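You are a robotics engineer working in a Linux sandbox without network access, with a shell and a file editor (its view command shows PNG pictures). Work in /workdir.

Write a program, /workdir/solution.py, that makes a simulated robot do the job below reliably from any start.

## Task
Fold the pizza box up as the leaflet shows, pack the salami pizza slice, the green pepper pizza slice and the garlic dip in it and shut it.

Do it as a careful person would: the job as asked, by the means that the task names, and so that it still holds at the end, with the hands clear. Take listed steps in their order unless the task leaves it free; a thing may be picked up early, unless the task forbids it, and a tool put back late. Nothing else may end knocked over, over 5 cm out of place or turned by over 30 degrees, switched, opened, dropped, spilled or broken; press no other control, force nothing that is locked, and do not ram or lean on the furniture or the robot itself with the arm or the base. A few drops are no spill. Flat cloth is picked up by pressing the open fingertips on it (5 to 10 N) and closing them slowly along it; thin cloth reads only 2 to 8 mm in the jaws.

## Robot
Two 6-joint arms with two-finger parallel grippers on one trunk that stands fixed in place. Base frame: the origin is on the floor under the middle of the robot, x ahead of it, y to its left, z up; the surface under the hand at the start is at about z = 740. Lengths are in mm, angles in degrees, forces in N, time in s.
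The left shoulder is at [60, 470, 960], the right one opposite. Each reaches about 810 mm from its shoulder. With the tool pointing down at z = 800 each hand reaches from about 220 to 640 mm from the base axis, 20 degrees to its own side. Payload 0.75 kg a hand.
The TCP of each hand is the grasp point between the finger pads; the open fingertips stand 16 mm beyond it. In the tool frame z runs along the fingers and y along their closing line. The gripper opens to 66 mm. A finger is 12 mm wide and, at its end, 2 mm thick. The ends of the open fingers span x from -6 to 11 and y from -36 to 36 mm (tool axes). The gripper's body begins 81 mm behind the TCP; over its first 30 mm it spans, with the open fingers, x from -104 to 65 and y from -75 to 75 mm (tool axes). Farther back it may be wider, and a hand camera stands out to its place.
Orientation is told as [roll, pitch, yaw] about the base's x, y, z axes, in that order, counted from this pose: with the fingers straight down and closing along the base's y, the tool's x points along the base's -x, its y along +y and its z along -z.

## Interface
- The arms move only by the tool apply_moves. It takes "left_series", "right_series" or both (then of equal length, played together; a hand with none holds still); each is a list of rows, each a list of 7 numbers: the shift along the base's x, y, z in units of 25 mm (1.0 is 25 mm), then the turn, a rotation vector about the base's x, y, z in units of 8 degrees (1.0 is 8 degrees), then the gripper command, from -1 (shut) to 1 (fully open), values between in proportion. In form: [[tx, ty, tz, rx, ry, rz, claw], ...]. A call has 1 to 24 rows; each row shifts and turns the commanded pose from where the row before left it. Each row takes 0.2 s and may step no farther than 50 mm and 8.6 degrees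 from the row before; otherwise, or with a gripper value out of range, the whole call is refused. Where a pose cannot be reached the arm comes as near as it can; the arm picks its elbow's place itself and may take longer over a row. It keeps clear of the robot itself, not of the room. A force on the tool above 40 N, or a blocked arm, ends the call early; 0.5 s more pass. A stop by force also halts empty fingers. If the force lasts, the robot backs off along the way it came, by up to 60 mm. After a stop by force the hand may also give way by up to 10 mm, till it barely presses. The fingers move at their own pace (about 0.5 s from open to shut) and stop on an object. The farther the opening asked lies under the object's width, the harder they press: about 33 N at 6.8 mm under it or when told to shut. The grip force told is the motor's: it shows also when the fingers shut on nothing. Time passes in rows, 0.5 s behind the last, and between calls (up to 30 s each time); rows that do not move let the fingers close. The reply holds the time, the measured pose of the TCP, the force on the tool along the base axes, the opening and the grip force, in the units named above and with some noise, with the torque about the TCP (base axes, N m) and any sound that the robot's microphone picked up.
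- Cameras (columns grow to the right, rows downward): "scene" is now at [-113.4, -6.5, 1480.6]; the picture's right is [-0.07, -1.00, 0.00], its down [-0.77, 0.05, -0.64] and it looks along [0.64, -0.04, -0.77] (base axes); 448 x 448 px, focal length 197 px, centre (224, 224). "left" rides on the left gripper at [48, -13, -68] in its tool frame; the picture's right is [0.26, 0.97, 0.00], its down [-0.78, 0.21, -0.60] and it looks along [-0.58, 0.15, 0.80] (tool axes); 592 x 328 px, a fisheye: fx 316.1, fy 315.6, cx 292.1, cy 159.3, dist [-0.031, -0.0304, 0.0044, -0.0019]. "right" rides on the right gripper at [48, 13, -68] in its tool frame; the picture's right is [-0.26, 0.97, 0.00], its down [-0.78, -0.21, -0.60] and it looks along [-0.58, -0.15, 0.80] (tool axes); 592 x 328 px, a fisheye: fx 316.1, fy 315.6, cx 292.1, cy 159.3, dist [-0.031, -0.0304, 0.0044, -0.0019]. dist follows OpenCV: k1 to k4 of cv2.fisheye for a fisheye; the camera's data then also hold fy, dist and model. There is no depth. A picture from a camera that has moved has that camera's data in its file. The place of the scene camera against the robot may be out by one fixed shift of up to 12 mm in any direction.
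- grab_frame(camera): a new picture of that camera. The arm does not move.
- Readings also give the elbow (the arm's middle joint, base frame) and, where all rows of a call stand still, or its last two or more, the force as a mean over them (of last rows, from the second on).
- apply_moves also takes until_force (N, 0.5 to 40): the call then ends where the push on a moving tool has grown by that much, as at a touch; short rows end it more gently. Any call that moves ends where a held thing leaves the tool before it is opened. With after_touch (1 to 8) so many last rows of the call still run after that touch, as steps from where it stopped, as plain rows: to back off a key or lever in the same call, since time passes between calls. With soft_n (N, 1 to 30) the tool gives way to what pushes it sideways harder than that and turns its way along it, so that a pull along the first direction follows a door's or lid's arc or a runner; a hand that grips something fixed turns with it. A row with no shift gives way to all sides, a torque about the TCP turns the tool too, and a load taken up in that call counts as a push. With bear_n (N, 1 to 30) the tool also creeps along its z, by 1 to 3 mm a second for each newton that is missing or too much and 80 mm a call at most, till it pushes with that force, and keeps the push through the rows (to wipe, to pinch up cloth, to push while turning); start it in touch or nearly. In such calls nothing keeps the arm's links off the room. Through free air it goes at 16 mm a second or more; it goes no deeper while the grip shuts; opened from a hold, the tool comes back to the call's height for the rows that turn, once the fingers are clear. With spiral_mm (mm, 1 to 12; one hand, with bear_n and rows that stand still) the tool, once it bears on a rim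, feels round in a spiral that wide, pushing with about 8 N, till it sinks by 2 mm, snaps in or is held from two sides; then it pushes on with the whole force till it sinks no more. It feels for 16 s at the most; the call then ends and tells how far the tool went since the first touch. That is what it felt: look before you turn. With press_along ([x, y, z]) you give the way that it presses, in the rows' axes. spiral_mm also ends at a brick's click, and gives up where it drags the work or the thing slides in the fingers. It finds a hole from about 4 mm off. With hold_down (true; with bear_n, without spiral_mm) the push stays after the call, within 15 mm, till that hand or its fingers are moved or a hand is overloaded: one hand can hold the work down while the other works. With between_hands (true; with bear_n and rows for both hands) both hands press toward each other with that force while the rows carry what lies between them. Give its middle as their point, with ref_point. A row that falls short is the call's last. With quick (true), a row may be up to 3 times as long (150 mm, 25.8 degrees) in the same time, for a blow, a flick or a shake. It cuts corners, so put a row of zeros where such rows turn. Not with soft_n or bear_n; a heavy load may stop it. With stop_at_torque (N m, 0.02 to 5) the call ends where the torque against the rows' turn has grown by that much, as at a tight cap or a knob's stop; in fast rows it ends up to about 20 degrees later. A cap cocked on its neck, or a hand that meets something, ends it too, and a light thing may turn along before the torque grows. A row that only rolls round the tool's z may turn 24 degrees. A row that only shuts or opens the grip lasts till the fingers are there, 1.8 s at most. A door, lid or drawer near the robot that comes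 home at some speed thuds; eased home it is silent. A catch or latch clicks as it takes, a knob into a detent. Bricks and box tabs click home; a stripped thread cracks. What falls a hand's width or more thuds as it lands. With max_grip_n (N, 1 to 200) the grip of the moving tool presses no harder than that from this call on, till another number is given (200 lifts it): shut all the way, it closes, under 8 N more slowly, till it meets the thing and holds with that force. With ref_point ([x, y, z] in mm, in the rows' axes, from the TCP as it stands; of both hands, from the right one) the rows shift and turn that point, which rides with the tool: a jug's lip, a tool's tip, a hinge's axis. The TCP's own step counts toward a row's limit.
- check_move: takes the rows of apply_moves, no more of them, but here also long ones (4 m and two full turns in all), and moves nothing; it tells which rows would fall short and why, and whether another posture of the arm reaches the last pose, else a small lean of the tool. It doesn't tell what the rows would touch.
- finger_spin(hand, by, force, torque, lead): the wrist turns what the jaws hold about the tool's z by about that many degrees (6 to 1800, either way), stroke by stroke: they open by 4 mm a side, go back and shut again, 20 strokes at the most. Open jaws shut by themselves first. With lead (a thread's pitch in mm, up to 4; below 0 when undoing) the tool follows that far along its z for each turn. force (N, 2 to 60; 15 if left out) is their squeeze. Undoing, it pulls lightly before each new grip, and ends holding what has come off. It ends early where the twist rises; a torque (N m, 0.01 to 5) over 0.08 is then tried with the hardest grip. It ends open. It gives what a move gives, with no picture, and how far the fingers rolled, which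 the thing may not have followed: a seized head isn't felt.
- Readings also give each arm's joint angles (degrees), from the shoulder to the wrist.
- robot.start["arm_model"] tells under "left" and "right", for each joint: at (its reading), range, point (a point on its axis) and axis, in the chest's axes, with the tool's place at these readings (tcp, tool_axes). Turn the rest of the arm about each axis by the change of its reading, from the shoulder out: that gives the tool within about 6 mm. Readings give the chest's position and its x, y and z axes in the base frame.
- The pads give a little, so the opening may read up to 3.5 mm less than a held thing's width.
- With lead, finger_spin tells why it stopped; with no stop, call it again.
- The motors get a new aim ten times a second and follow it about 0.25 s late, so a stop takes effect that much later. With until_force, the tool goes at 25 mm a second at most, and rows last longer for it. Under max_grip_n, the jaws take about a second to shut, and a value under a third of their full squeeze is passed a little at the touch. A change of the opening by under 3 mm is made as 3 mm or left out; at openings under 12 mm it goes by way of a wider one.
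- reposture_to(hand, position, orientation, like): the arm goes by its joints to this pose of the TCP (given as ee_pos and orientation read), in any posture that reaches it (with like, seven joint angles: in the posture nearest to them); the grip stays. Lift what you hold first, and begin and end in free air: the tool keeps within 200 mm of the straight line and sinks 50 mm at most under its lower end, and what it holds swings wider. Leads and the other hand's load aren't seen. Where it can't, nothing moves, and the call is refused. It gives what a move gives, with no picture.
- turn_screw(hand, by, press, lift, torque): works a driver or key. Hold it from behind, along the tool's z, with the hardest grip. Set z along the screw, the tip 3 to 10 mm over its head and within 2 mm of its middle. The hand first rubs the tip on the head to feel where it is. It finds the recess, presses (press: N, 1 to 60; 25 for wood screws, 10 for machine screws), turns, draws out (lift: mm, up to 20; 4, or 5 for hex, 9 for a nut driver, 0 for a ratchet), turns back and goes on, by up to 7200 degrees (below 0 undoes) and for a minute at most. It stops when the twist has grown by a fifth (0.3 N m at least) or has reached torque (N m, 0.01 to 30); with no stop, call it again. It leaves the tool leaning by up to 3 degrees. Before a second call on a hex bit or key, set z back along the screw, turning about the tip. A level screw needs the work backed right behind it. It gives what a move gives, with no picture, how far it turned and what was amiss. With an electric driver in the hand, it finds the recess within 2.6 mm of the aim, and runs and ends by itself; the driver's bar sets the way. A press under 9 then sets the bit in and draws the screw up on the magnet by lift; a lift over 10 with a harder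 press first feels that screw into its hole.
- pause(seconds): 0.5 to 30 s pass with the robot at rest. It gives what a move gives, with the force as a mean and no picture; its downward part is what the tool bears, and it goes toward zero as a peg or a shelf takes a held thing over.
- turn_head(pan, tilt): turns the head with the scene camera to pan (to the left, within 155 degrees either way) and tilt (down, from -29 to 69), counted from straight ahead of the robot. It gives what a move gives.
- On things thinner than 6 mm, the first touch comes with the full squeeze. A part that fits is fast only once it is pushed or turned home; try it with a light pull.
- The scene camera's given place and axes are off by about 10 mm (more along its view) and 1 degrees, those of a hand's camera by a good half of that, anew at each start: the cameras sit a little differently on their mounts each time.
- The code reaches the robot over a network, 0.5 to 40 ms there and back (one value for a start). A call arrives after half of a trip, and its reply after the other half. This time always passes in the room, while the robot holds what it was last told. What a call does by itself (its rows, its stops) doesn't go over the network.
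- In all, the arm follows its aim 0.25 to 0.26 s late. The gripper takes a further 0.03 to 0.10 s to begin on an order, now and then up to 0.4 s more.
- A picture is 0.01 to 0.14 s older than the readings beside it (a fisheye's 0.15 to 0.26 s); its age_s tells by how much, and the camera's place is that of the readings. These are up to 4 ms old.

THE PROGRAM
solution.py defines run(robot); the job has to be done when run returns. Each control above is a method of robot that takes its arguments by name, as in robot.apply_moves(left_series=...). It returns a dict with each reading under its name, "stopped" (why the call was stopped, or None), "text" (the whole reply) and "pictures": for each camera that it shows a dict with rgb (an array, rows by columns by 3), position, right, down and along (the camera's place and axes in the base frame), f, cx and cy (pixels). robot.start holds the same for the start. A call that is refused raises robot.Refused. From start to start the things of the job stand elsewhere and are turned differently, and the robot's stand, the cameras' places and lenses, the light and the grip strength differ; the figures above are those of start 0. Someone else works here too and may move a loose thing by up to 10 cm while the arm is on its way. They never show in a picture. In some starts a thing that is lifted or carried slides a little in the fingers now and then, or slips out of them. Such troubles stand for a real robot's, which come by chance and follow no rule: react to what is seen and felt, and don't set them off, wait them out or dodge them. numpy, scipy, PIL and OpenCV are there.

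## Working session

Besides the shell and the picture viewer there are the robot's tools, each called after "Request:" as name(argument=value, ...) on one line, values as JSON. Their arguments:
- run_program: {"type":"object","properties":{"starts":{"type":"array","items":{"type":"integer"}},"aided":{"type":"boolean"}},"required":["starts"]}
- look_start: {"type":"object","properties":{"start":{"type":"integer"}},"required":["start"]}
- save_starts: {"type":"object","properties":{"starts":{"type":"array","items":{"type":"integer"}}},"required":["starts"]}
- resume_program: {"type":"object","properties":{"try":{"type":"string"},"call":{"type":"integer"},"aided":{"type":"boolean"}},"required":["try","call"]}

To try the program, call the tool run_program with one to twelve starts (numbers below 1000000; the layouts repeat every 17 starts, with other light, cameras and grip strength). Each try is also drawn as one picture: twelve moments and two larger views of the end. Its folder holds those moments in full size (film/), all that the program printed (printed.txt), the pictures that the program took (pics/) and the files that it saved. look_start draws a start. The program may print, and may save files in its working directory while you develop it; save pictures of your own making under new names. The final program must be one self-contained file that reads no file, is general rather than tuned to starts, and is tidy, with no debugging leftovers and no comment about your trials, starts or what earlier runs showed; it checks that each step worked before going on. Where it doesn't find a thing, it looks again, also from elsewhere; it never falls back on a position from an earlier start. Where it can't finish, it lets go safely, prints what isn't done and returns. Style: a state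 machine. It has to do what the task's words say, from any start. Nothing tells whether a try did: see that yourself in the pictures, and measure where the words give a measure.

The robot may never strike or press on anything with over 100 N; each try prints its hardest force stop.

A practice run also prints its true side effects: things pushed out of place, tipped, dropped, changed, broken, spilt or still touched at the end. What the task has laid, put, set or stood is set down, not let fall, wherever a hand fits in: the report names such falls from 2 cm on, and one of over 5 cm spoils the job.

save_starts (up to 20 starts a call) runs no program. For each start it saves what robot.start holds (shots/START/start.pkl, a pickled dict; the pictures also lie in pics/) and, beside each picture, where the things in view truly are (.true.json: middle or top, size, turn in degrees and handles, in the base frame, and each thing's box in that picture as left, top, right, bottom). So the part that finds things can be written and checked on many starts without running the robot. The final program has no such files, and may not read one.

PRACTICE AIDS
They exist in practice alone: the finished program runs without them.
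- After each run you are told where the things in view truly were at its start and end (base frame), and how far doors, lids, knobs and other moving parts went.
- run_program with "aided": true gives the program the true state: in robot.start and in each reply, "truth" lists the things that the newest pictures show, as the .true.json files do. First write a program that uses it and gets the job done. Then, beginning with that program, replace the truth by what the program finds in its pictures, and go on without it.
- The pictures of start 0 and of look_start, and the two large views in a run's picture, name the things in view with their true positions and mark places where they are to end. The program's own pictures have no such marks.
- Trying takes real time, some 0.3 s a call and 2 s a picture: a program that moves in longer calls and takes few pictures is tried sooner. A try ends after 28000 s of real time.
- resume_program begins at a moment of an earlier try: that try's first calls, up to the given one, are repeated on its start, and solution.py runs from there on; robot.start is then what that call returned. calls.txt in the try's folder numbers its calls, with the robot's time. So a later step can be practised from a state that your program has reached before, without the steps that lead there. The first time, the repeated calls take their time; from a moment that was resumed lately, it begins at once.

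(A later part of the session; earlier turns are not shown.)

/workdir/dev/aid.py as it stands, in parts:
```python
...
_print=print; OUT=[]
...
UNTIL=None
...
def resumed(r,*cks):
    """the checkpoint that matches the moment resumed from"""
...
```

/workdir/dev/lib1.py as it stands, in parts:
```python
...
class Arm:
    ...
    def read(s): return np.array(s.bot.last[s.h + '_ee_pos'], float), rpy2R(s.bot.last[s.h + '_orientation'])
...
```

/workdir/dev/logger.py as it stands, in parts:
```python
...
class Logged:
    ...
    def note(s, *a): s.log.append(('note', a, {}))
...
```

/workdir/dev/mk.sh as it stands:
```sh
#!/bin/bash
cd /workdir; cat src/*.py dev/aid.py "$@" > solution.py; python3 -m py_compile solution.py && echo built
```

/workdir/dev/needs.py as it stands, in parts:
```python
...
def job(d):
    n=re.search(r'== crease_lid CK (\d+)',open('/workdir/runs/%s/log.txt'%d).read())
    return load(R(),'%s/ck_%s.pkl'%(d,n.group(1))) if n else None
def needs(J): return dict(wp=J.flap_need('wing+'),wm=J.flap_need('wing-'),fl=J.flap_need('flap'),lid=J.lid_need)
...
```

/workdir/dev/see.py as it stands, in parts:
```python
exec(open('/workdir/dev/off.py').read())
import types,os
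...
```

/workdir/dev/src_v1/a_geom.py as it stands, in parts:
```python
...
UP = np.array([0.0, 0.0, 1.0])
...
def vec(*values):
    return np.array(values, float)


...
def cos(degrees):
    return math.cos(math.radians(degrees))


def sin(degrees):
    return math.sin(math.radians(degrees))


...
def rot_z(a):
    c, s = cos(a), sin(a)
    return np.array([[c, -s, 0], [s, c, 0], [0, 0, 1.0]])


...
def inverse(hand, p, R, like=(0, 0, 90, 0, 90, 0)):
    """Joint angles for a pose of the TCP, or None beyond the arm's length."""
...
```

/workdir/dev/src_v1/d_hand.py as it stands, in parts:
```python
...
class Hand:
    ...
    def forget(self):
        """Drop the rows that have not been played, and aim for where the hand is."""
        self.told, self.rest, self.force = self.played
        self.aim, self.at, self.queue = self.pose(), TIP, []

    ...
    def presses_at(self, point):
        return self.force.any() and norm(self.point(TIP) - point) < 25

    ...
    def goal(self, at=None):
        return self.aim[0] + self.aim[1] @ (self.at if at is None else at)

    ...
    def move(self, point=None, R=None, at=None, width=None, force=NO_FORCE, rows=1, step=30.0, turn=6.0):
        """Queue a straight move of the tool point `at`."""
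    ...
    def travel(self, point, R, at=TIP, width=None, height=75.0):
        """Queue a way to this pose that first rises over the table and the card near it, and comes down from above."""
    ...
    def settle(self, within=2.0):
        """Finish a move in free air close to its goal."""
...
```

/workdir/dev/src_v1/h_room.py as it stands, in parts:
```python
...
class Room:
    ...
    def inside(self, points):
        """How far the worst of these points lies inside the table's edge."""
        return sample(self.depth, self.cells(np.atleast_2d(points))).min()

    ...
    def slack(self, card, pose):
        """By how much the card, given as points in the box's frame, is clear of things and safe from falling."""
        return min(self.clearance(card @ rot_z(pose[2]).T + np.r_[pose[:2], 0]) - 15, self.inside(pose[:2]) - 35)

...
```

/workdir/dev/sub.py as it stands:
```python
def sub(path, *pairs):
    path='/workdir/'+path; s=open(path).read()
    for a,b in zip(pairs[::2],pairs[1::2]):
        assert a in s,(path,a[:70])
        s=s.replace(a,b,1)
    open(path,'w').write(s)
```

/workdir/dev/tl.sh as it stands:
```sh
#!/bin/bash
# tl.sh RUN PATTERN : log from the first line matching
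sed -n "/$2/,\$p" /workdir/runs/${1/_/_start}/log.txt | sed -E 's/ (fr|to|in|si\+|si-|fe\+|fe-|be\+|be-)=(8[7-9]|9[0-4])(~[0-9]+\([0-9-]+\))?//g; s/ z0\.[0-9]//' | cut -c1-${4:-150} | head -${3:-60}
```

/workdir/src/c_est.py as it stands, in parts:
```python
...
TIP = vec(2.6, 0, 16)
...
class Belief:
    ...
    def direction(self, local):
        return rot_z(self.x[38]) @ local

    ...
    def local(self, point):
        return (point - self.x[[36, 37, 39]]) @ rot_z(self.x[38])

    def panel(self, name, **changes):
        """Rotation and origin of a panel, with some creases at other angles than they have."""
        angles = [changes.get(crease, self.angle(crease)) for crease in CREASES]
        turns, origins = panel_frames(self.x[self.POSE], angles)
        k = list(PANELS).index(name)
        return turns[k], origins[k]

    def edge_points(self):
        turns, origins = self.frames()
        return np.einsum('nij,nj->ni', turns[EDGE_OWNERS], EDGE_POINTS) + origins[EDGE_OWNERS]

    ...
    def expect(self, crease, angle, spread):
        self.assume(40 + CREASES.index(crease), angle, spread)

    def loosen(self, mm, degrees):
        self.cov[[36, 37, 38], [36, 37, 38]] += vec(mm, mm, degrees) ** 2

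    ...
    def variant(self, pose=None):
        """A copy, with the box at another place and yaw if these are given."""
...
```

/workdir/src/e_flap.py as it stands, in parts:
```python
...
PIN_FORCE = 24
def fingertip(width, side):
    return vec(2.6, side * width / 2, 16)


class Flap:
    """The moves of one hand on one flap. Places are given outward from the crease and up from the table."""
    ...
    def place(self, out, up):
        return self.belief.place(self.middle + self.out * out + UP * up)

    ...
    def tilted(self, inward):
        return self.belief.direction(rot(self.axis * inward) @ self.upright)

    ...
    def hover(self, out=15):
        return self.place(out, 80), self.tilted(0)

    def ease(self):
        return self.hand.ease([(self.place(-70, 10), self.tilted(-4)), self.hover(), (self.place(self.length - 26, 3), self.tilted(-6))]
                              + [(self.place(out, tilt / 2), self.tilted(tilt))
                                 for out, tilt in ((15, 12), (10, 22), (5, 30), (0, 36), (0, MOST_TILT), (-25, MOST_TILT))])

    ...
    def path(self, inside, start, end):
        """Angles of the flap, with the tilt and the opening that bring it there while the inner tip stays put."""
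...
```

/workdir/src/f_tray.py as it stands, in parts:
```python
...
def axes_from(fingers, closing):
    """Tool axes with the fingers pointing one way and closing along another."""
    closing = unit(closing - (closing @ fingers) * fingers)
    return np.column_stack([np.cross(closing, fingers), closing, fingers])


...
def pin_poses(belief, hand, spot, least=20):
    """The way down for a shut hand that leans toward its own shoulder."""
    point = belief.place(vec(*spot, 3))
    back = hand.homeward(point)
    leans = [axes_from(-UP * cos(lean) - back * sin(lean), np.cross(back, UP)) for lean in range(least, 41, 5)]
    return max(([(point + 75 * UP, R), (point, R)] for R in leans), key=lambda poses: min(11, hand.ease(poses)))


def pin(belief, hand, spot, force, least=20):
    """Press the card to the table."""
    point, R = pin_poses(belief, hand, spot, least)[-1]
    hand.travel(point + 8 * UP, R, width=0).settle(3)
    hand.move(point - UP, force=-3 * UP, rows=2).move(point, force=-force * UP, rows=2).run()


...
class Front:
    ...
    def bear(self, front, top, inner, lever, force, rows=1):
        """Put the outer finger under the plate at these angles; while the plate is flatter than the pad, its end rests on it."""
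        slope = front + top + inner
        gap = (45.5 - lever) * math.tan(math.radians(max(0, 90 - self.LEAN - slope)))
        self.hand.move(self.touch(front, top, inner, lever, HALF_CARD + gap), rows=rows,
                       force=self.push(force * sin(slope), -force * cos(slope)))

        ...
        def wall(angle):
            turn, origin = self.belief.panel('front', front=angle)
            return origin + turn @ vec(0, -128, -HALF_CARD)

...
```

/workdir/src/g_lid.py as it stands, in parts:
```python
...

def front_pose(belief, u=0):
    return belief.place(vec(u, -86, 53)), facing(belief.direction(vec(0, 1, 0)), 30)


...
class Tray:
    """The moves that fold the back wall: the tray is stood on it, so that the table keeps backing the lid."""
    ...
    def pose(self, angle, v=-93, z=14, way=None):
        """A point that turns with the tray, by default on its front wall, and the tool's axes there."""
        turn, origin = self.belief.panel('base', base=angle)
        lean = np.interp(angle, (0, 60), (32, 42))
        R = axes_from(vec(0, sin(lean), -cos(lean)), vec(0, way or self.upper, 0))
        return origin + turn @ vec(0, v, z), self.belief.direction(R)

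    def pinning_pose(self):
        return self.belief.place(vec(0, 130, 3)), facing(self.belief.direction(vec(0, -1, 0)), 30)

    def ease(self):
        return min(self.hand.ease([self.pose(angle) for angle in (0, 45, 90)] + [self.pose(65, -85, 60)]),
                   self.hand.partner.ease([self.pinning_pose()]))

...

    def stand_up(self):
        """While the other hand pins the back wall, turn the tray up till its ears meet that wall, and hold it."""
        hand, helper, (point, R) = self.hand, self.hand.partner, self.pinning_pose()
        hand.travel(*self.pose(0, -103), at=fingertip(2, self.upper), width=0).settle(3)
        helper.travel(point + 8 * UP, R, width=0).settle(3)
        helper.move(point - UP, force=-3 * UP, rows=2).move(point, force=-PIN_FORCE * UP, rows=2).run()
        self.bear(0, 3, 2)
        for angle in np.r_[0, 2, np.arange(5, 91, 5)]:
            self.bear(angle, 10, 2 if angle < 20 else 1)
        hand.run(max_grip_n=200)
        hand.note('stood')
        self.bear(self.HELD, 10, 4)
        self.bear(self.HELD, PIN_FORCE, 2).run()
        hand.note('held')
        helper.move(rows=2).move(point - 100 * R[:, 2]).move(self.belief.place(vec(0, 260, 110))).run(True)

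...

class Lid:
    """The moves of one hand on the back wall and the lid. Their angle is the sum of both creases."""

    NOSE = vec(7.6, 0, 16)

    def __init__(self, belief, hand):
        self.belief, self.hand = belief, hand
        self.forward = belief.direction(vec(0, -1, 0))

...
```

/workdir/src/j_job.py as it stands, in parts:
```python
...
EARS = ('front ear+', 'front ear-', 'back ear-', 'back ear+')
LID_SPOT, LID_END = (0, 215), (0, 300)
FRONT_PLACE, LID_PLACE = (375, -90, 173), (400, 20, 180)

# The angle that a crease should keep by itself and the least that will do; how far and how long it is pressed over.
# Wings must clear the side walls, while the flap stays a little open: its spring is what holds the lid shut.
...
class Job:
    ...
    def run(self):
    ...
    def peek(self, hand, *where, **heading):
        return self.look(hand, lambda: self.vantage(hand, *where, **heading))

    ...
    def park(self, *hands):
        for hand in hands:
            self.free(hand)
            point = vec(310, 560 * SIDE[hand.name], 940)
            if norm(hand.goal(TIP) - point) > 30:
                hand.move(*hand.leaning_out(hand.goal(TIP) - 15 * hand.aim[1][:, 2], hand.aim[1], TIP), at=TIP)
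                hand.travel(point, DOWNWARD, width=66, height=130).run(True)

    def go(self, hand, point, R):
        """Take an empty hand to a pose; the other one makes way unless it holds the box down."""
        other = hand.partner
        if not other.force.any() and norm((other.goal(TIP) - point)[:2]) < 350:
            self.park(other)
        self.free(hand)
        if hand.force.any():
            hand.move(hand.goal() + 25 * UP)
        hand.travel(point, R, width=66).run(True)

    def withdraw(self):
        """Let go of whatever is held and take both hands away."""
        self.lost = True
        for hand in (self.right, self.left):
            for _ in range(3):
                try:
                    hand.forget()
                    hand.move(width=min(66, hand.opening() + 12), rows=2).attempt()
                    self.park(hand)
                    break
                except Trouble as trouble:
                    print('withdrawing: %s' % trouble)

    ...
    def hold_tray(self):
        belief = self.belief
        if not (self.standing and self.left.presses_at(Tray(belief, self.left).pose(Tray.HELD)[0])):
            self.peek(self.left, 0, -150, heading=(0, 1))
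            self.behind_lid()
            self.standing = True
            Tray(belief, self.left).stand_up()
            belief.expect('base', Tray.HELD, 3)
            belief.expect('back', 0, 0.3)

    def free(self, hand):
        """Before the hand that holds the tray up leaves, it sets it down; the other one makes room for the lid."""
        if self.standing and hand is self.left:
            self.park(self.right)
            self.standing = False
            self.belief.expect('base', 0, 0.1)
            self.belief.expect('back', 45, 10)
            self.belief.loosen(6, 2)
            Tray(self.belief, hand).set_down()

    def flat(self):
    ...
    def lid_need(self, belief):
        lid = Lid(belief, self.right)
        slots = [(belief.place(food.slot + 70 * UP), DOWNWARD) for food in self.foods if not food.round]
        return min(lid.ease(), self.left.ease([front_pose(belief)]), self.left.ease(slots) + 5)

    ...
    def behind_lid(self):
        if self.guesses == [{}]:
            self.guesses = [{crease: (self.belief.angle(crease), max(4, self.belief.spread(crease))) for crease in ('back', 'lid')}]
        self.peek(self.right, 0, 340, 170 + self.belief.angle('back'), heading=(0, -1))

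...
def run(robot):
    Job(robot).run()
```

```bash
cd /workdir && sed -n '1,3p;106,112p' runs/078_start74/calls.txt; tail -2 runs/078_start74/calls.txt
```

```text
1 2.7 s apply_moves
2 6.5 s apply_moves
3 7.6 s turn_head
106 171.7 s apply_moves
107 172.6 s apply_moves
108 173.4 s apply_moves
109 173.4 s grab_frame
110 175.5 s apply_moves
111 176.2 s apply_moves
112 177.8 s apply_moves
448 841.7 s apply_moves
449 841.7 s grab_frame
```

Request:
resume_program(try="078_start74", call=404, aided=true)

```text
start 74: the program ran to its end; ended at 1137 s after 240 calls; force stops 0; side effects: none; picture: runs/079_start74/film.png
truly, at the start (base frame, mm): pizza box middle [393.0, -161.0, 741.0], turned 0.0 degrees; salami pizza slice middle [542.0, 291.0, 761.0], turned -90.0 degrees; pizza box inside top [393.0, -160.0, 743.0], turned 0.0 degrees; green pepper pizza slice middle [455.0, 289.0, 761.0], turned 90.0 degrees; garlic dip middle [360.0, 290.0, 764.0], turned -90.0 degrees; pizza box back wall middle [394.0, -45.0, 741.0], turned to -0.0 degrees (shut 90.0, open 0.0); pizza box left back ear middle [283.0, -45.0, 741.0], turned to 0.0 degrees (shut 90.0, open 0.0); pizza box lid middle [395.0, 66.0, 741.0], turned to 0.0 degrees (shut 90.0, open 0.0); pizza box left side middle [282.0, -161.0, 741.0], turned to 0.0 degrees (shut 90.0, open 0.0); pizza box left lid wing middle [294.0, 70.0, 741.0], turned to 0.0 degrees (shut 90.0, open 0.0); pizza box right back ear middle [505.0, -46.0, 741.0], turned to 0.0 degrees (shut 90.0, open 0.0); pizza box right lid wing middle [496.0, 69.0, 741.0], turned to 0.0 degrees (shut 90.0, open 0.0); pizza box right side middle [505.0, -162.0, 741.0], turned to 0.0 degrees (shut 90.0, open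 0.0); pizza box lid flap middle [395.0, 172.0, 741.0], turned to 0.0 degrees (shut 90.0, open 0.0); pizza serving board middle [450.0, 290.0, 746.0], turned -90.0 degrees; pizza box front wall middle [393.0, -278.0, 741.0], turned to -0.0 degrees (shut 90.0, open 0.0)
truly, at the end (base frame, mm): pizza box middle [401.0, 12.0, 741.0], turned 180.0 degrees; salami pizza slice middle [432.0, 22.0, 752.0], turned 89.0 degrees; pizza box inside top [401.0, 11.0, 743.0], turned 180.0 degrees; green pepper pizza slice middle [365.0, 13.0, 752.0], turned 92.0 degrees; garlic dip middle [402.0, -36.0, 755.0], turned -118.0 degrees; pizza serving board middle [450.0, 290.0, 746.0], turned -90.0 degrees
truly, parts that move: pizza box back wall turns from 90 (shut) to 0 (open) degrees: -0 at the start, -0.1 to 90.6 on the way, 87.6 at the end; pizza box left back ear turns from 90 (shut) to 0 (open) degrees: 0 at the start, 0 to 92.2 on the way, 89.4 at the end; pizza box lid turns from 90 (shut) to 0 (open) degrees: 0 at the start, -0.8 to 94.7 on the way, 94.6 at the end; pizza box left side turns from 90 (shut) to 0 (open) degrees: 0 at the start, 0 to 89.6 on the way, 89.6 at the end; pizza box left lid wing turns from 90 (shut) to 0 (open) degrees: 0 at the start, 0 to 156.5 on the way, 92.5 at the end; pizza box right back ear turns from 90 (shut) to 0 (open) degrees: 0 at the start, 0 to 94.1 on the way, 89.4 at the end; pizza box right lid wing turns from 90 (shut) to 0 (open) degrees: 0 at the start, 0 to 151.3 on the way, 89.6 at the end; pizza box right side turns from 90 (shut) to 0 (open) degrees: 0 at the start, 0 to 90 on the way, 90 at the end
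```

```bash
cd /workdir && dev/tl.sh 079_74 "flap held" 26 130; dev/tl.sh 079_74 "== shut" 26 130
```

```text
  #435 flap held i-91,26 o-25,22 F4,5 w66/0 a138
 #439 look r n43 1.00 s0.5 at 401,12,179 off -1,66,-0.6 z-0.0 ba=0~0(76) fl=81~1(80)
  #441 s75 p-1,57,185 F3,-2,-3 w32/0 402,-65,822 y180 t60 to=79 in=100 ba=59 wi+=90 wi-=93
  #442 s70 p-3,40,178 F-7,6,-1 w32/0 402,-29,741 y-180 t0 to=79 in=100 ba=29 wi+=90 wi-=93
  #443 s65 p-4,24,172 F-7,6,-2 w32/0 402,-29,741 y-180 t0 to=79 in=100 ba=29 fl=80 wi-=93
  #444 s60 p-4,9,168 F-7,6,-1 w32/0 402,-29,741 y-180 t0 to=79 in=100 ba=29 fl=80 wi-=93
  #445 s55 p-3,-3,160 F-6,5,-1 w32/0 402,-29,741 y-180 t0 to=79 in=100 ba=29 fl=80 wi-=93
  #446 s50 p-2,-17,150 F-7,4,-2 w32/0 402,-29,741 y-180 t0 to=79 in=100 ba=29 fl=80 wi-=93
  #447 s45 p-3,-29,140 F-7,5,-2 w32/0 402,-29,741 y-180 t0 to=79 in=100 ba=29 fl=80 wi-=93
  #448 s40 p-2,-41,130 F-7,5,-3 w27/0 402,-29,741 y-180 t0 to=79 in=100 ba=29 fl=80 wi-=93
  #449 s35 p-2,-53,118 F-2,1,2 w21/0 402,-29,741 y-180 t0 to=79 in=100 ba=29 fl=80 wi-=93
  #450 s30 p-2,-61,106 F-2,1,2 w16/0 402,-29,741 y-180 t0 to=79 in=100 ba=29 fl=80
  #451 s25 p-3,-70,92 F-2,1,3 w11/0 402,-29,741 y-180 t0 to=79 in=100 ba=29 fl=80
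  #452 sprung p-3,-86,98 F-6,4,-4 w11/0 402,-29,741 y-180 t0 to=79 in=100 ba=29 fl=80 wi+=90
  #453 d60 p-4,48,176 F-8,7,-1 w0/24 402,-29,741 y-180 t0 to=79 in=100 ba=29 wi+=90 wi-=93
  #454 d50 p-3,19,166 F-6,6,-1 w0/24 402,-29,741 y-180 t0 to=79 in=100 ba=29 wi+=90 wi-=93
  #455 d40 p-3,-9,151 F-7,5,-1 w0/25 402,-29,741 y-180 t0 to=79 in=100 ba=29 fl=80 wi-=93
  #456 d30 p-2,-33,134 F-6,4,-1 w0/24 402,-29,741 y-180 t0 to=79 in=100 ba=29 fl=80 wi-=93
  #457 d20 p-3,-53,111 F-2,1,2 w0/24 402,-29,741 y-180 t0 to=79 in=100 ba=29 fl=80 wi-=93
  #458 d10 p-3,-71,85 F-0,1,2 w0/24 402,-29,741 y-180 t0 to=79 in=100 ba=29 fl=80
  #459 d0 p-2,-83,55 F-1,0,2 w0/24 402,-29,741 y-180 t0 to=79 in=100 ba=29 fl=80
 #463 look r n242 1.00 s2.4 at 402,-32,180 off -0,-3,-0.5 z-0.0 ba=28~1(29) li=1~1(-0)
 #466 look r n236 1.00 s0.7 at 402,-32,180 off -0,-3,-0.5
== pack CK 466 t=854 402,-29,741 y-180 t0 to=79 in=100 fl=80 wi+=90 wi-=93
 #470 look r n87 1.00 s1.0 at 400,-32,179 off -2,-3,-0.7
 #479 look r n90 0.98 s0.8 at 398,17,179 off -3,-3,-0.9
== shut CK 610 t=1045 401,20,741 y180 t0 to=79 in=100 fl=80 wi+=90 wi-=93
 #613 look l n82 0.99 s0.5 at 401,15,179 off -0,-5,-0.7
 #619 look r n183 1.00 s0.6 at 401,16,179 off -0,-4,-0.9 ba=28~1(28) li=0~1(-1)
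  #624 a150 p1,-5,108 F5,7,2 w0/21 401,21,741 y180 t0 to=86 ba=90 li=58 fl=80 wi+=90 wi-=93
  #627 guide p2,-75,81 F5,-7,2 w23/0 400,21,741 y180 t0 to=86 ba=90 li=70 fl=117 wi+=90 wi-=93
  #628 a163 p0,-10,83 F5,9,3 w0/20 401,20,741 y180 t0 to=86 ba=87 li=76 fl=118 wi+=90 wi-=93
  #629 guide p2,-75,71 F1,-1,2 w23/0 401,20,741 y180 t0 to=86 ba=87 li=76 fl=114 wi+=90 wi-=93
  #630 a166 p0,-11,77 F6,9,4 w0/21 401,20,741 y180 t0 to=86 ba=86 li=81 fl=116 wi+=90 wi-=93
  #631 guide p0,-76,63 F-1,-2,2 w23/0 401,20,741 y180 t0 to=86 ba=86 li=81 fl=114 wi+=90 wi-=93
  #632 a170 p-1,-11,70 F6,9,3 w0/20 402,18,741 y180 t0 to=86 ba=87 li=84 fl=115 wi+=90 wi-=93
  #634 a174 p-1,-12,63 F5,8,1 w0/21 402,18,741 y180 t0 to=86 ba=87 li=87 fl=91 wi+=90 wi-=93
  #635 down p-0,-10,50 F-4,-11,9 w0/21 402,17,741 y180 t0 to=86 ba=88 li=95 fl=85 wi+=90 wi-=93
  #637 off p-0,50,139 F-5,-7,-2 w0/21 401,12,741 y180 t0 to=85 ba=88 li=95 fl=85 wi+=90 wi-=92
 #641 look r n138 0.95 s2.3 at 402,13,179 off 1,1,-1.1 ba=86~1(88) li=92~1(95)
END t=1137 real=508 401,12,741 y180 t0 
```

```bash
cd /workdir && cat > /tmp/p.py <<'EOF'
import sys; sys.path.insert(0,'/workdir/dev')
from sub import sub
s=open('/workdir/src/g_lid.py').read()
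a=s.index('    def stand_up(self):'); b=s.index('class Lid:')
s=s[:a]+'''    def pin_back(self):
        """The other hand pins the back wall. Once that is creased it pins the lid, which rocks the tray up."""
        belief, raised = self.belief, self.belief.angle('back')
        if raised < 10:
            bear_down(self.hand.partner, *self.pinning_pose(), PIN_FORCE)
        else:
            pin(belief, self.hand.partner, LID_SPOT, PIN_FORCE, 0)
        belief.expect('base', raised, 0.5 + raised / 6)
        belief.expect('back', 0, 0.3)

    def stand_up(self):
        """Turn the tray up till its ears meet the back wall, and hold it; the other hand is free then."""
        hand, helper, start = self.hand, self.hand.partner, max(0, self.belief.angle('base'))
        hand.travel(*self.pose(start, -103), at=fingertip(2, self.upper), width=0).settle(3)
        self.bear(start, 3, 2)
        for angle in np.r_[start, np.arange(90, start, -5)[::-1]]:
            self.bear(angle, 10, 2 if angle < 20 else 1)
        hand.run(max_grip_n=200)
        hand.note('stood')
        self.bear(self.HELD, 10, 4)
        self.bear(self.HELD, PIN_FORCE, 2).run()
        hand.note('held')
        helper.move(rows=2).move(helper.goal() - 100 * helper.aim[1][:, 2]).move(self.belief.place(vec(0, 260, 110))).run(True)

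    def set_down(self):
        """Lower the tray while the other hand pins the lid; then reach over the front wall and rock the box onto its base."""
        hand, helper = self.hand, self.hand.partner
        pin(self.belief, helper, LID_SPOT, PIN_FORCE, 0)
        for angle in np.linspace(self.HELD, 30, 10):
            self.bear(angle, 8)
        hand.move(*self.pose(30, -110), rows=3).run()
        hand.note('sprung')
        helper.move(rows=2).move(self.belief.place(vec(0, 195, 150)), rows=20).run(True)
        helper.note('risen')
        hand.move(*self.pose(45, -110, 30), at=TIP, width=0).move(*self.pose(55, -110, 60)).move(*self.pose(55, -85, 60))
        for angle in np.linspace(50, 0, 11):
            hand.move(*self.pose(angle, -82, 52), rows=2)
        hand.move(hand.goal() + 40 * UP).run(True)
        hand.note('down')


'''+s[b:]
s=s.replace("+ [self.pose(65, -85, 60)])","+ [self.pose(55, -85, 60)])")
s=s.replace("def front_pose(belief, u=0):","LID_SPOT, LID_END = (0, 215), (0, 300)\n\n\ndef front_pose(belief, u=0):")
open('/workdir/src/g_lid.py','w').write(s)
sub('/workdir/src/f_tray.py','''def pin(belief, hand, spot, force, least=20):
    """Press the card to the table."""
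    point, R = pin_poses(belief, hand, spot, least)[-1]
    hand.travel(point + 8 * UP, R, width=0).settle(3)
    hand.move(point - UP, force=-3 * UP, rows=2).move(point, force=-force * UP, rows=2).run()
''','''def bear_down(hand, point, R, force):
    hand.travel(point + 8 * UP, R, width=0).settle(3)
    hand.move(point - UP, force=-3 * UP, rows=2).move(point, force=-force * UP, rows=2).run()


def pin(belief, hand, spot, force, least=20):
    """Press the card to the table."""
    bear_down(hand, *pin_poses(belief, hand, spot, least)[-1], force)
''')
sub('/workdir/src/j_job.py','LID_SPOT, LID_END = (0, 215), (0, 300)\n','',
'''        belief = self.belief
        if not (self.standing and self.left.presses_at(Tray(belief, self.left).pose(Tray.HELD)[0])):
            self.peek(self.left, 0, -150, heading=(0, 1))
            self.behind_lid()
            self.standing = True
            Tray(belief, self.left).stand_up()
            belief.expect('base', Tray.HELD, 3)
            belief.expect('back', 0, 0.3)
''','''        if not self.standing:
            self.behind_lid()
            Tray(self.belief, self.left).pin_back()
            self.peek(self.left, 0, -170, 120 + self.belief.angle('base'), heading=(0, 1))
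            self.standing = True
            Tray(self.belief, self.left).stand_up()
        self.belief.expect('base', Tray.HELD, 3)
''','''        """Before the hand that holds the tray up leaves, it sets it down; the other one makes room for the lid."""
        if self.standing and hand is self.left:
            self.park(self.right)
            self.standing = False
            self.belief.expect('base', 0, 0.1)
            self.belief.expect('back', 45, 10)
            self.belief.loosen(6, 2)
            Tray(self.belief, hand).set_down()
''','''        """Before the hand that holds the tray up leaves, it sets it down."""
        if self.standing and hand is self.left:
            self.standing = False
            try:
                Tray(self.belief, hand).set_down()
            finally:
                self.belief.expect('base', 0, 0.1)
                self.belief.expect('back', 28, 9)
            self.park(self.right)
''')
EOF
python3 /tmp/p.py; sed -n 75,125p src/f_tray.py; cat dev/needs.py
```

```text
            spot = belief.local(origin + turn @ vec(s * 115, v, 0))
            held = rot_z(-belief.x[38]) @ axes_from(turn @ vec(-s * cos(lean), sin(lean), 0), turn[:, 2]) @ rot_z(flip)
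            poses = [(place + R @ spot, R @ held) for R, place in motion(s)]
            margins = [min(25, margin) for margin in hand.margins(poses) if margin > 4]
            options.append((len(margins), margins[-1:], poses[:len(margins)]))
    return max(options, key=lambda option: option[:2])[2]


def take_wall(hand, poses):
    if len(poses) < 2:
        raise Trouble('no wall of the box is within reach')
    point, R = poses[0]
    hand.travel(point - 40 * R[:, 2], R, width=40, height=90).settle().move(point).settle()
    hand.move(width=0, rows=4).attempt(max_grip_n=CARD_GRIP)


def leave_wall(hand):
    hand.move(width=40, rows=3).move(hand.goal() - 50 * hand.aim[1][:, 2]).attempt()


def carry(belief, hand, way):
    """Slide the box by a side wall along a way of poses, as far as one grip allows."""
    poses = wall_grip(belief, hand, lambda s: [(rot_z(yaw), vec(x, y, belief.x[39])) for x, y, yaw in way])
    take_wall(hand, poses)
    for point, R in poses[1:]:
        hand.move(point, R, turn=8)
    hand.move(rows=2).attempt()
    belief.x[36:39] = way[len(poses) - 1]
    belief.loosen(6, 3)
    leave_wall(hand)


def drag(belief, hand, goal):
    """Slide the flat blank to a place under the fingertips."""
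    shift = np.r_[goal[:2] - belief.x[36:38], 0]
    ways = [pin_poses(belief, hand, spot, 0) for spot in ((0, 0), (40, 0), (-40, 0), (0, -50))]
    point, R = max(ways, key=lambda way: min(10, hand.ease(way + [(way[1][0] + shift, way[1][1])])))[1]
    hand.travel(point + 8 * UP, R, width=40).settle(3).move(point, force=-10 * UP, rows=3)
    hand.move(point + shift, force=-10 * UP + 4 * unit(shift), step=15).move(force=-10 * UP).move(hand.goal() + 70 * UP)
    belief.x[36:38] += 0.8 * shift[:2]
    belief.loosen(8 + norm(shift) / 12, 5)
    hand.run(True)


def tipping(belief, hand):
    """The hand's poses on a side wall with the blank flat, and with that side lifted."""
    def rolled(s):
        turns = [rot_z(belief.x[38]) @ rot_y(-s * angle) for angle in (0, 10)]
        return [(R, belief.place(vec(-s * 105, 0, 0)) + R @ vec(s * 105, 0, 0)) for R in turns]
    return wall_grip(belief, hand, rolled)

import sys,os,glob,re
os.makedirs('/tmp/mock',exist_ok=True); os.chdir('/tmp/mock')
exec(compile(open('/workdir/solution.py').read(),'solution.py','exec'))
class R: T={}
def job(d):
    n=re.search(r'== crease_lid CK (\d+)',open('/workdir/runs/%s/log.txt'%d).read())
    return load(R(),'%s/ck_%s.pkl'%(d,n.group(1))) if n else None
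def needs(J): return dict(wp=J.flap_need('wing+'),wm=J.flap_need('wing-'),fl=J.flap_need('flap'),lid=J.lid_need)
if __name__=='__main__':
    for d in sys.argv[1:]:
        J=job(d.replace('_','_start'))
        if not J: continue
        o=[]; J.belief.expect('back',0,1)
        for k,need in needs(J).items():
            g,c=J.best_pose(need,LID_PLACE)
            if g is not None: J.belief.x[36:39]=g
            card=J.belief.local(J.belief.edge_points())[::3]
            o.append('%s %s n%.0f sl%.0f'%(k,'stay' if g is None else g.astype(int),need(J.belief),J.room.slack(card,J.belief.x[36:39])))
        _print(d,int(d.split('_')[1])%17,' | '.join(o))Traceback (most recent call last):
  File "/tmp/p.py", line 50, in <module>
    sub('/workdir/src/f_tray.py','''def pin(belief, hand, spot, force, least=20):
    ~~~^^^^^^^^^^^^^^^^^^^^^^^^^^^^^^^^^^^^^^^^^^^^^^^^^^^^^^^^^^^^^^^^^^^^^^^^^^
        """Press the card to the table."""
        ^^^^^^^^^^^^^^^^^^^^^^^^^^^^^^^^^^
    ...<10 lines>...
        bear_down(hand, *pin_poses(belief, hand, spot, least)[-1], force)
        ^^^^^^^^^^^^^^^^^^^^^^^^^^^^^^^^^^^^^^^^^^^^^^^^^^^^^^^^^^^^^^^^^
    ''')
    ^^^^
  File "/workdir/dev/sub.py", line 2, in sub
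    path='/workdir/'+path; s=open(path).read()
                             ~~~~^^^^^^
FileNotFoundError: [Errno 2] No such file or directory: '/workdir//workdir/src/f_tray.py'
```

```bash
cd /workdir && cat > /tmp/p.py <<'EOF'
import sys; sys.path.insert(0,'/workdir/dev')
from sub import sub
sub('src/f_tray.py','''def pin(belief, hand, spot, force, least=20):
    """Press the card to the table."""
    point, R = pin_poses(belief, hand, spot, least)[-1]
    hand.travel(point + 8 * UP, R, width=0).settle(3)
    hand.move(point - UP, force=-3 * UP, rows=2).move(point, force=-force * UP, rows=2).run()
''','''def bear_down(hand, point, R, force):
    hand.travel(point + 8 * UP, R, width=0).settle(3)
    hand.move(point - UP, force=-3 * UP, rows=2).move(point, force=-force * UP, rows=2).run()


def pin(belief, hand, spot, force, least=20):
    """Press the card to the table."""
    bear_down(hand, *pin_poses(belief, hand, spot, least)[-1], force)
''')
sub('src/j_job.py','LID_SPOT, LID_END = (0, 215), (0, 300)\n','',
'''        belief = self.belief
        if not (self.standing and self.left.presses_at(Tray(belief, self.left).pose(Tray.HELD)[0])):
            self.peek(self.left, 0, -150, heading=(0, 1))
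            self.behind_lid()
            self.standing = True
            Tray(belief, self.left).stand_up()
            belief.expect('base', Tray.HELD, 3)
            belief.expect('back', 0, 0.3)
''','''        if not self.standing:
            self.behind_lid()
            self.standing = True
            Tray(self.belief, self.left).pin_back()
            self.peek(self.left, 0, -170, 120 + self.belief.angle('base'), heading=(0, 1))
            Tray(self.belief, self.left).stand_up()
        self.belief.expect('base', Tray.HELD, 3)
''','''            self.park(self.right)
            self.standing = False
            self.belief.expect('base', 0, 0.1)
            self.belief.expect('back', 45, 10)
            self.belief.loosen(6, 2)
            Tray(self.belief, hand).set_down()
''','''            self.standing = False
            try:
                Tray(self.belief, hand).set_down()
            finally:
                self.belief.expect('base', 0, 0.1)
                self.belief.expect('back', 28, 9)
                self.park(self.right)
''','''            self.park(other)
        self.free(hand)
''','''            self.park(other)
''','''                    hand.forget()
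                    hand.move(width=min''','''                    hand.forget()
                    self.free(hand)
                    hand.move(width=min''')
EOF
python3 /tmp/p.py; dev/mk.sh; ls runs | grep 074; python3 dev/needs.py 074_68 074_69 074_79 074_96 074_85
```

```text
built
074_start68
074_start69
074_start71
074_start73
074_start74
074_start76
074_start78
074_start79
074_start85
074_start96
074_68 0 wp [460   0 188] n3 sl38 | wm [415  20 180] n11 sl29 | fl stay n19 sl29 | lid stay n17 sl29
074_69 1 wp [460   0 188] n3 sl32 | wm [415  20 180] n11 sl23 | fl stay n19 sl23 | lid stay n17 sl23
074_79 11 wp [460   0 188] n3 sl71 | wm [415  20 180] n11 sl26 | fl stay n19 sl26 | lid stay n17 sl26
074_96 11 wp [460   0 188] n3 sl72 | wm [415  20 180] n11 sl27 | fl stay n19 sl27 | lid stay n17 sl27
074_85 0 wp [460   0 188] n3 sl34 | wm [415  20 180] n11 sl21 | fl stay n19 sl21 | lid stay n17 sl21
```

```bash
cd /workdir && cat > /tmp/q.py <<'EOF'
import sys; sys.argv=['x']
exec(open('/workdir/dev/needs.py').read().replace("__name__=='__main__'","False"))
J=job('074_start68'); J.belief.expect('back',0,1)
card=J.belief.local(J.belief.edge_points())[::3]
res=[]
for x in range(400,500,10):
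  for y in range(-60,121,20):
    for yaw in range(156,215,6):
        B=J.belief.variant(vec(x,y,yaw)); sl=J.room.slack(card,vec(x,y,yaw))
        f=Flap(B,J.right,'wing+'); ins=J.room.inside(f.place(48,0))
        if sl<5 or ins<0: continue
        t=Tray(B,J.left)
        v=[sl-10,ins,f.ease(),Flap(B,J.right,'wing-').ease(),Flap(B,J.right,'flap').ease(),t.ease(),J.lid_need(B)]
        res.append((min(v[:6]),min(v[:3]+v[5:6]),x,y,yaw,np.round(v)))
res.sort(key=lambda r:-r[0])
_print('sl ins wp wm fl tray lid')
for r in res[:8]: _print(r[2:])
res.sort(key=lambda r:-r[1])
_print()
for r in res[:8]: _print(r[2:])
EOF
python3 /tmp/q.py; cat src/h_room.py | sed -n 60,123p
```

```text
sl ins wp wm fl tray lid
(440, -20, 192, array([ 43.,   8.,   6.,  -1.,  16.,   9., -45.]))
(410, -20, 198, array([15.,  6.,  6., -4., 18.,  5., 10.]))
(410, -40, 198, array([ 15.,   6.,   8.,  -5.,  20.,   5., -45.]))
(420, -40, 198, array([ 25.,  16.,   6.,  -5.,  18.,   6., -45.]))
(470, 0, 186, array([ 31.,  11.,   3.,  -8.,  12.,  -5., -45.]))
(440, 0, 192, array([ 23.,   8.,   3.,  -8.,  14.,  14., -45.]))
(420, -20, 198, array([ 25.,  16.,   3.,  -8.,  16.,   6., -45.]))
(410, 0, 198, array([15.,  6.,  3., -8., 16.,  5.,  9.]))

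(420, -40, 198, array([ 25.,  16.,   6.,  -5.,  18.,   6., -45.]))
(440, -20, 192, array([ 43.,   8.,   6.,  -1.,  16.,   9., -45.]))
(410, -40, 198, array([ 15.,   6.,   8.,  -5.,  20.,   5., -45.]))
(410, -20, 198, array([15.,  6.,  6., -4., 18.,  5., 10.]))
(420, -20, 198, array([ 25.,  16.,   3.,  -8.,  16.,   6., -45.]))
(410, 0, 198, array([15.,  6.,  3., -8., 16.,  5.,  9.]))
(440, 0, 192, array([ 23.,   8.,   3.,  -8.,  14.,  14., -45.]))
(450, -20, 192, array([ 43.,  18.,   3., -50.,  15.,   2., -45.]))
                score = cv2.filter2D(card, -1, kernel[y:y + height, x:x + width], anchor=(column - x, row - y),
                                     borderType=cv2.BORDER_CONSTANT) / abs(kernel).sum()
                matches.append((score.max(), around + yaw, cv2.minMaxLoc(score)[3]))
            likeness, around, (column, row) = max(matches)
        if likeness < 0.4:
            raise Trouble('the box is not in view')
        return np.r_[self.CORNER + self.CELL * vec(column, row), wrap(around)]

    def mark_things(self, view, belief):
        """All on the table that is neither its top nor the box is to be kept clear of."""
        box = cv2.dilate(self.outline(view, belief), np.ones((5, 5), np.uint8))
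        things = self.opened(self.taken * (1 - box), 7)
        wood = things * (self.from_above(view, view.warmth) > 0.07)
        if not wood.any():
            raise Trouble('the food is not in view')
        self.gaps = self.distances(1 - things)
        self.board = self.CORNER + self.CELL * np.median(cv2.findNonZero(wood).reshape(-1, 2), 0)

    def bare(self, points):
        """Which of these points lie on free table."""
        at = self.cells(points)
        return (sample(self.depth, at) > 15) & (sample(self.gaps, at) > 15)

    def backdrop(self, view):
        """Which pixels of a picture have free table behind them."""
        pixels = np.dstack(np.meshgrid(np.arange(2, view.width, 4.0), np.arange(2, view.height, 4.0)))
        return cv2.resize(self.bare(view.on_level(pixels, TABLE)).astype(np.float32), (view.width, view.height))

    def inside(self, points):
        """How far the worst of these points lies inside the table's edge."""
        return sample(self.depth, self.cells(np.atleast_2d(points))).min()

    def clearance(self, points):
        """How far the worst of these points is from the things on the table and from the robot's stand."""
        at = self.cells(points).clip(1, np.array(self.SHAPE[::-1]) - 1)
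        return min(sample(self.gaps, at).min(), points[:, 0].min() - self.STAND + 15)

    def slack(self, card, pose):
        """By how much the card, given as points in the box's frame, is clear of things and safe from falling."""
        return min(self.clearance(card @ rot_z(pose[2]).T + np.r_[pose[:2], 0]) - 15, self.inside(pose[:2]) - 35)

    def route(self, belief, goal):
        """Poses that take the box to a goal clear of all; a large turn is made where there is room for it."""
        start, card = belief.x[36:39].copy(), belief.local(belief.edge_points())[::3]
        turn = wrap(goal[2] - start[2])
        ways = [(0, [start, np.r_[goal[:2], start[2] + turn]])]
        if abs(turn) > 1:
            middle = (card.min(0) + card.max(0)) * vec(0, 0.5, 0)
            for x, y, angle in itertools.product(range(380, 521, 20), range(-600, -99, 25),
                                                 (turn, turn - 360 * np.sign(turn)) if abs(turn) > 120 else (turn,)):
                arc = [np.r_[vec(x, y) - (rot_z(yaw) @ middle)[:2], yaw] for yaw in start[2] + np.linspace(0, angle, 13)]
                ways.append((norm(arc[0] - start) + norm(arc[-1][:2] - goal[:2]) + abs(angle),
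                             [start] + arc + [np.r_[goal[:2], start[2] + angle]]))
        needed, best = min(10, self.slack(card, start), self.slack(card, goal)) - 3, (-math.inf, None)
        for _, stops in sorted(ways, key=lambda way: way[0]):
            if min(self.slack(card, stop) for stop in stops) > best[0]:
                way = [a + (b - a) * t for a, b in zip(stops, stops[1:])
                       for t in np.linspace(0, 1, int(max(norm((b - a)[:2]) / 22, abs(b - a)[2] / 5.5)) + 2)[1:]]
                best = max(best, (min(self.slack(card, pose) for pose in way), [start] + way), key=lambda pair: pair[0])
            if best[0] >= needed:
                break
        if best[0] < needed - 20:
            raise Trouble('there is no room to move the box')
        return best[1]
```

```bash
cd /workdir && grep -n "JOINT_LOW\b.*=\|JOINT_HIGH.*=" src/a_geom.py; cat > /tmp/q.py <<'EOF'
import sys; sys.argv=['x']
exec(open('/workdir/dev/needs.py').read().replace("__name__=='__main__'","False"))
J=job('074_start68'); J.belief.expect('back',0,1)
def js(h,poses):
    for p,R in poses:
        q=inverse(h,p-R@TIP,R,(0,0,90,0,90,0)); _print('   ',h,p.round(),None if q is None else q.round())
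for pose in ((460,0,188),(460,-60,188),(475,-40,180)):
    B=J.belief.variant(vec(*pose)); _print(pose); t=Tray(B,J.left)
    js('left',[t.pose(a) for a in (0,90)]+[t.pose(55,-85,60)])
    for n in ('wing+','wing-'):
        f=Flap(B,J.right,n); js('right',[(f.place(-70, 10), f.tilted(-4)),f.hover(),(f.place(-25,21),f.tilted(42))])
EOF
python3 /tmp/q.py
```

```text
126:JOINT_LOW = vec(-170, -100, 6, -170, -100, -170)
127:JOINT_HIGH = vec(170, 68, 172, 170, 122, 170)
(460, 0, 188)
    left [447.  92. 756.] [35. 41. 93. 47. 32.  5.]
    left [ 475. -104.  926.] [47. 58. 28. 26. 60. 49.]
    left [465. -39. 921.] [43. 41. 61. 33. 48. 36.]
    right [ 482. -239.  750.] [ 30.  39.  90.  -2.  47. -67.]
    right [ 397. -251.  820.] [ 33.  21. 106.   0.  53. -65.]
    right [ 437. -246.  761.] [ 25.  65.  47.  12. 108. -73.]
    right [ 505. -236.  750.] [ 27.  47.  74.   1.  63. -71.]
    right [ 589. -224.  820.] [ 25.  58.  38.   0.  84. -73.]
    right [ 550. -230.  761.] [ 33.  38. 105. -97.  16.  27.]
(460, -60, 188)
    left [447.  32. 756.] [  41.   46.   83.   40.   32. -161.]
    left [ 475. -164.  926.] None
    left [465. -99. 921.] [  48.   53.   39.   27.   55. -133.]
    right [ 482. -299.  750.] [ 23.  35.  98.  -2.  43. -74.]
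    right [ 397. -311.  820.] [ 26.  17. 113.   0.  50. -72.]
    right [ 437. -306.  761.] [ 20.  59.  59.   8. 103. -79.]
    right [ 505. -296.  750.] [ 21.  43.  82.   1.  59. -77.]
    right [ 589. -284.  820.] [ 20.  50.  53.   0.  77. -78.]
    right [ 550. -290.  761.] [  25.   35.  112.   56.  -14. -133.]
(475, -40, 180)
    left [475.  53. 756.] [  36.   49.   76.   40.   42. -171.]
    left [ 475. -146.  926.] None
    left [475. -79. 921.] [  45.   55.   35.   32.   62. -143.]
    right [ 463. -280.  750.] [ 26.  34. 100.  -3.  42. -62.]
    right [ 378. -280.  820.] [ 31.  17. 114.   0.  50. -59.]
    right [ 418. -280.  761.] [ 21.  56.  66.  14.  98. -72.]
    right [ 487. -280.  750.] [ 24.  41.  86.   2.  57. -68.]
    right [ 572. -280.  820.] [ 21.  47.  60.   0.  73. -69.]
    right [ 532. -280.  761.] [  30.   34.  113.   76.  -20. -141.]
```

```bash
cd /workdir && cat > /tmp/q.py <<'EOF'
import sys; sys.argv=['x']
exec(open('/workdir/dev/needs.py').read().replace("__name__=='__main__'","False"))
J=job('074_start68'); J.belief.expect('back',0,1)
for LE,YW,U in ((42,0,0),(52,0,0),(52,25,0),(52,-25,0),(52,-25,25),(56,-30,0),(60,-30,0)):
    def pose(self, angle, v=-93, z=14, way=None):
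        turn, origin = self.belief.panel('base', base=angle)
        lean = np.interp(angle, (0, 75), (32, LE))
        R = rot_z(np.interp(angle,(15,75),(0,YW)))@axes_from(vec(0, sin(lean), -cos(lean)), vec(0, way or self.upper, 0))
        return origin + turn @ vec(U, v, z), self.belief.direction(R)
    Tray.pose=pose
    _print(LE,YW,U,[round(Tray(J.belief.variant(vec(*p)),J.left).ease()) for p in ((400,20,180),(440,-20,192),(440,-40,192),(440,-60,192),(460,-40,188),(460,-60,188),(420,-60,198),(420,-80,198))])
EOF
python3 /tmp/q.py
```

```text
42 0 0 [19, 9, -50, -50, -50, -50, -50, -50]
52 0 0 [19, 14, 13, 6, 5, -50, 7, 5]
52 25 0 [4, 9, 9, 10, 15, 9, 5, 5]
52 -25 0 [14, -50, -50, -50, -50, -50, -50, -50]
52 -25 25 [18, -50, -50, -50, -50, -50, -50, -50]
56 -30 0 [8, -50, -50, -50, -50, -50, -50, -50]
60 -30 0 [8, -50, -50, -50, -50, -50, -50, -50]
```

```bash
cd /workdir && python3 - <<'EOF'
import sys; sys.path.insert(0,'/workdir/dev')
from sub import sub
sub('src/g_lid.py','np.interp(angle, (0, 60), (32, 42))','np.interp(angle, (0, 75), (32, 55))')
EOF
dev/mk.sh; python3 dev/needs.py 074_68 074_69 074_79 074_71 074_73 074_74 074_76 074_78
cat > dev/e80.py <<'EOF'

def main(r):
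    global UNTIL
    J=resumed(r,'074/74/296','074/68/356','074/69/344','074/71/269'); J.state='fold_back'; UNTIL='pack'; J.run()
EOF
dev/mk.sh dev/e80.py
```

```text
built
074_68 0 wp [460 -40 188] n7 sl75 | wm [415  20 180] n11 sl29 | fl stay n19 sl29 | lid stay n17 sl29
074_69 1 wp [460 -40 188] n7 sl70 | wm [415  20 180] n11 sl23 | fl stay n19 sl23 | lid stay n17 sl23
074_79 11 wp [460 -40 188] n7 sl71 | wm [415  20 180] n11 sl26 | fl stay n19 sl26 | lid stay n17 sl26
074_71 3 wp [400  20 180] n17 sl93 | wm stay n11 sl93 | fl stay n19 sl93 | lid stay n19 sl93
074_73 5 wp [400  20 180] n17 sl96 | wm stay n11 sl96 | fl stay n19 sl96 | lid stay n19 sl96
074_74 6 wp [400  20 180] n17 sl72 | wm stay n11 sl72 | fl stay n19 sl72 | lid stay n19 sl72
074_76 8 wp [400  20 180] n17 sl92 | wm stay n11 sl92 | fl stay n19 sl92 | lid stay n19 sl92
074_78 10 wp [415  20 180] n17 sl67 | wm stay n11 sl67 | fl stay n19 sl67 | lid stay n17 sl67
built
```

Request:
resume_program(try="074_start68", call=356, aided=true)

```text
start 68: the program ran to its end; ended at 1141 s after 208 calls; force stops 0; side effects: none; picture: runs/080_start68/film.png
truly, at the start (base frame, mm): pizza box middle [539.0, -265.0, 741.0], turned 5.0 degrees; salami pizza slice middle [636.0, 243.0, 761.0], turned -90.0 degrees; pizza box inside top [539.0, -264.0, 743.0], turned 5.0 degrees; green pepper pizza slice middle [549.0, 242.0, 761.0], turned 90.0 degrees; garlic dip middle [454.0, 243.0, 764.0], turned -90.0 degrees; pizza box left back ear middle [418.0, -160.0, 741.0], turned to 0.0 degrees (shut 90.0, open 0.0); pizza box left lid wing middle [417.0, -45.0, 741.0], turned to 0.0 degrees (shut 90.0, open 0.0); pizza box lid flap middle [508.0, 67.0, 741.0], turned to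 0.0 degrees (shut 90.0, open 0.0); pizza box left side middle [428.0, -275.0, 741.0], turned to 0.0 degrees (shut 90.0, open 0.0); pizza box lid middle [518.0, -39.0, 741.0], turned to 0.0 degrees (shut 90.0, open 0.0); pizza serving board middle [544.0, 243.0, 746.0], turned -90.0 degrees; pizza box back wall middle [528.0, -149.0, 741.0], turned to -0.0 degrees (shut 90.0, open 0.0); pizza box left front ear middle [439.0, -392.0, 741.0], turned to -0.0 degrees (shut 90.0, open 0.0); pizza box right lid wing middle [618.0, -26.0, 741.0], turned to 0.0 degrees (shut 90.0, open 0.0)
truly, at the end (base frame, mm): pizza box middle [424.0, 21.0, 741.0], turned 173.0 degrees; salami pizza slice middle [636.0, 243.0, 761.0], turned -90.0 degrees; pizza box inside top [423.0, 19.0, 743.0], turned 173.0 degrees; green pepper pizza slice middle [549.0, 242.0, 761.0], turned 90.0 degrees; garlic dip middle [454.0, 243.0, 764.0], turned -90.0 degrees; pizza box wall top middle [434.0, 109.0, 790.0], turned to 91.0 degrees (shut 90.0, open 0.0); pizza box front wall middle [434.0, 112.0, 766.0], turned to 89.4 degrees (shut 90.0, open 0.0); pizza box inner wall middle [433.0, 105.0, 766.0], turned to 88.1 degrees (shut 90.0, open 0.0); pizza box lid flap middle [391.0, -260.0, 861.0], turned to 83.1 degrees (shut 90.0, open 0.0); pizza box right side middle [338.0, 31.0, 766.0], turned to 90.8 degrees (shut 90.0, open 0.0); pizza box left side middle [509.0, 11.0, 766.0], turned to 90.7 degrees (shut 90.0, open 0.0); pizza box lid middle [399.0, -190.0, 803.0], turned to -1.2 degrees (shut 90.0, open 0.0); pizza serving board middle [544.0, 243.0, 746.0], turned -90.0 degrees; pizza box right lid wing middle [318.0, -175.0, 822.0], turned to 90.7 degrees (shut 90.0, open 0.0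); pizza box right back ear middle [355.0, -60.0, 766.0], turned to 90.5 degrees (shut 90.0, open 0.0); pizza box left lid wing middle [481.0, -194.0, 822.0], turned to 90.7 degrees (shut 90.0, open 0.0)
truly, parts that move: pizza box left back ear turns from 90 (shut) to 0 (open) degrees: 0 at the start, -14.4 to 155.6 on the way, 91.2 at the end; pizza box left lid wing turns from 90 (shut) to 0 (open) degrees: 0 at the start, 0 to 153 on the way, 90.7 at the end; pizza box lid flap turns from 90 (shut) to 0 (open) degrees: 0 at the start, 0 to 143.3 on the way, 83.1 at the end; pizza box left side turns from 90 (shut) to 0 (open) degrees: 0 at the start, 0 to 142.8 on the way, 90.7 at the end; pizza box lid turns from 90 (shut) to 0 (open) degrees: 0 at the start, -1.8 to 1.7 on the way, -1.2 at the end; pizza box back wall turns from 90 (shut) to 0 (open) degrees: -0 at the start, -1.9 to 90.7 on the way, 27.9 at the end; pizza box left front ear turns from 90 (shut) to 0 (open) degrees: -0 at the start, -14.2 to 157 on the way, 89.6 at the end; pizza box right lid wing turns from 90 (shut) to 0 (open) degrees: 0 at the start, 0 to 152.8 on the way, 90.7 at the end
```

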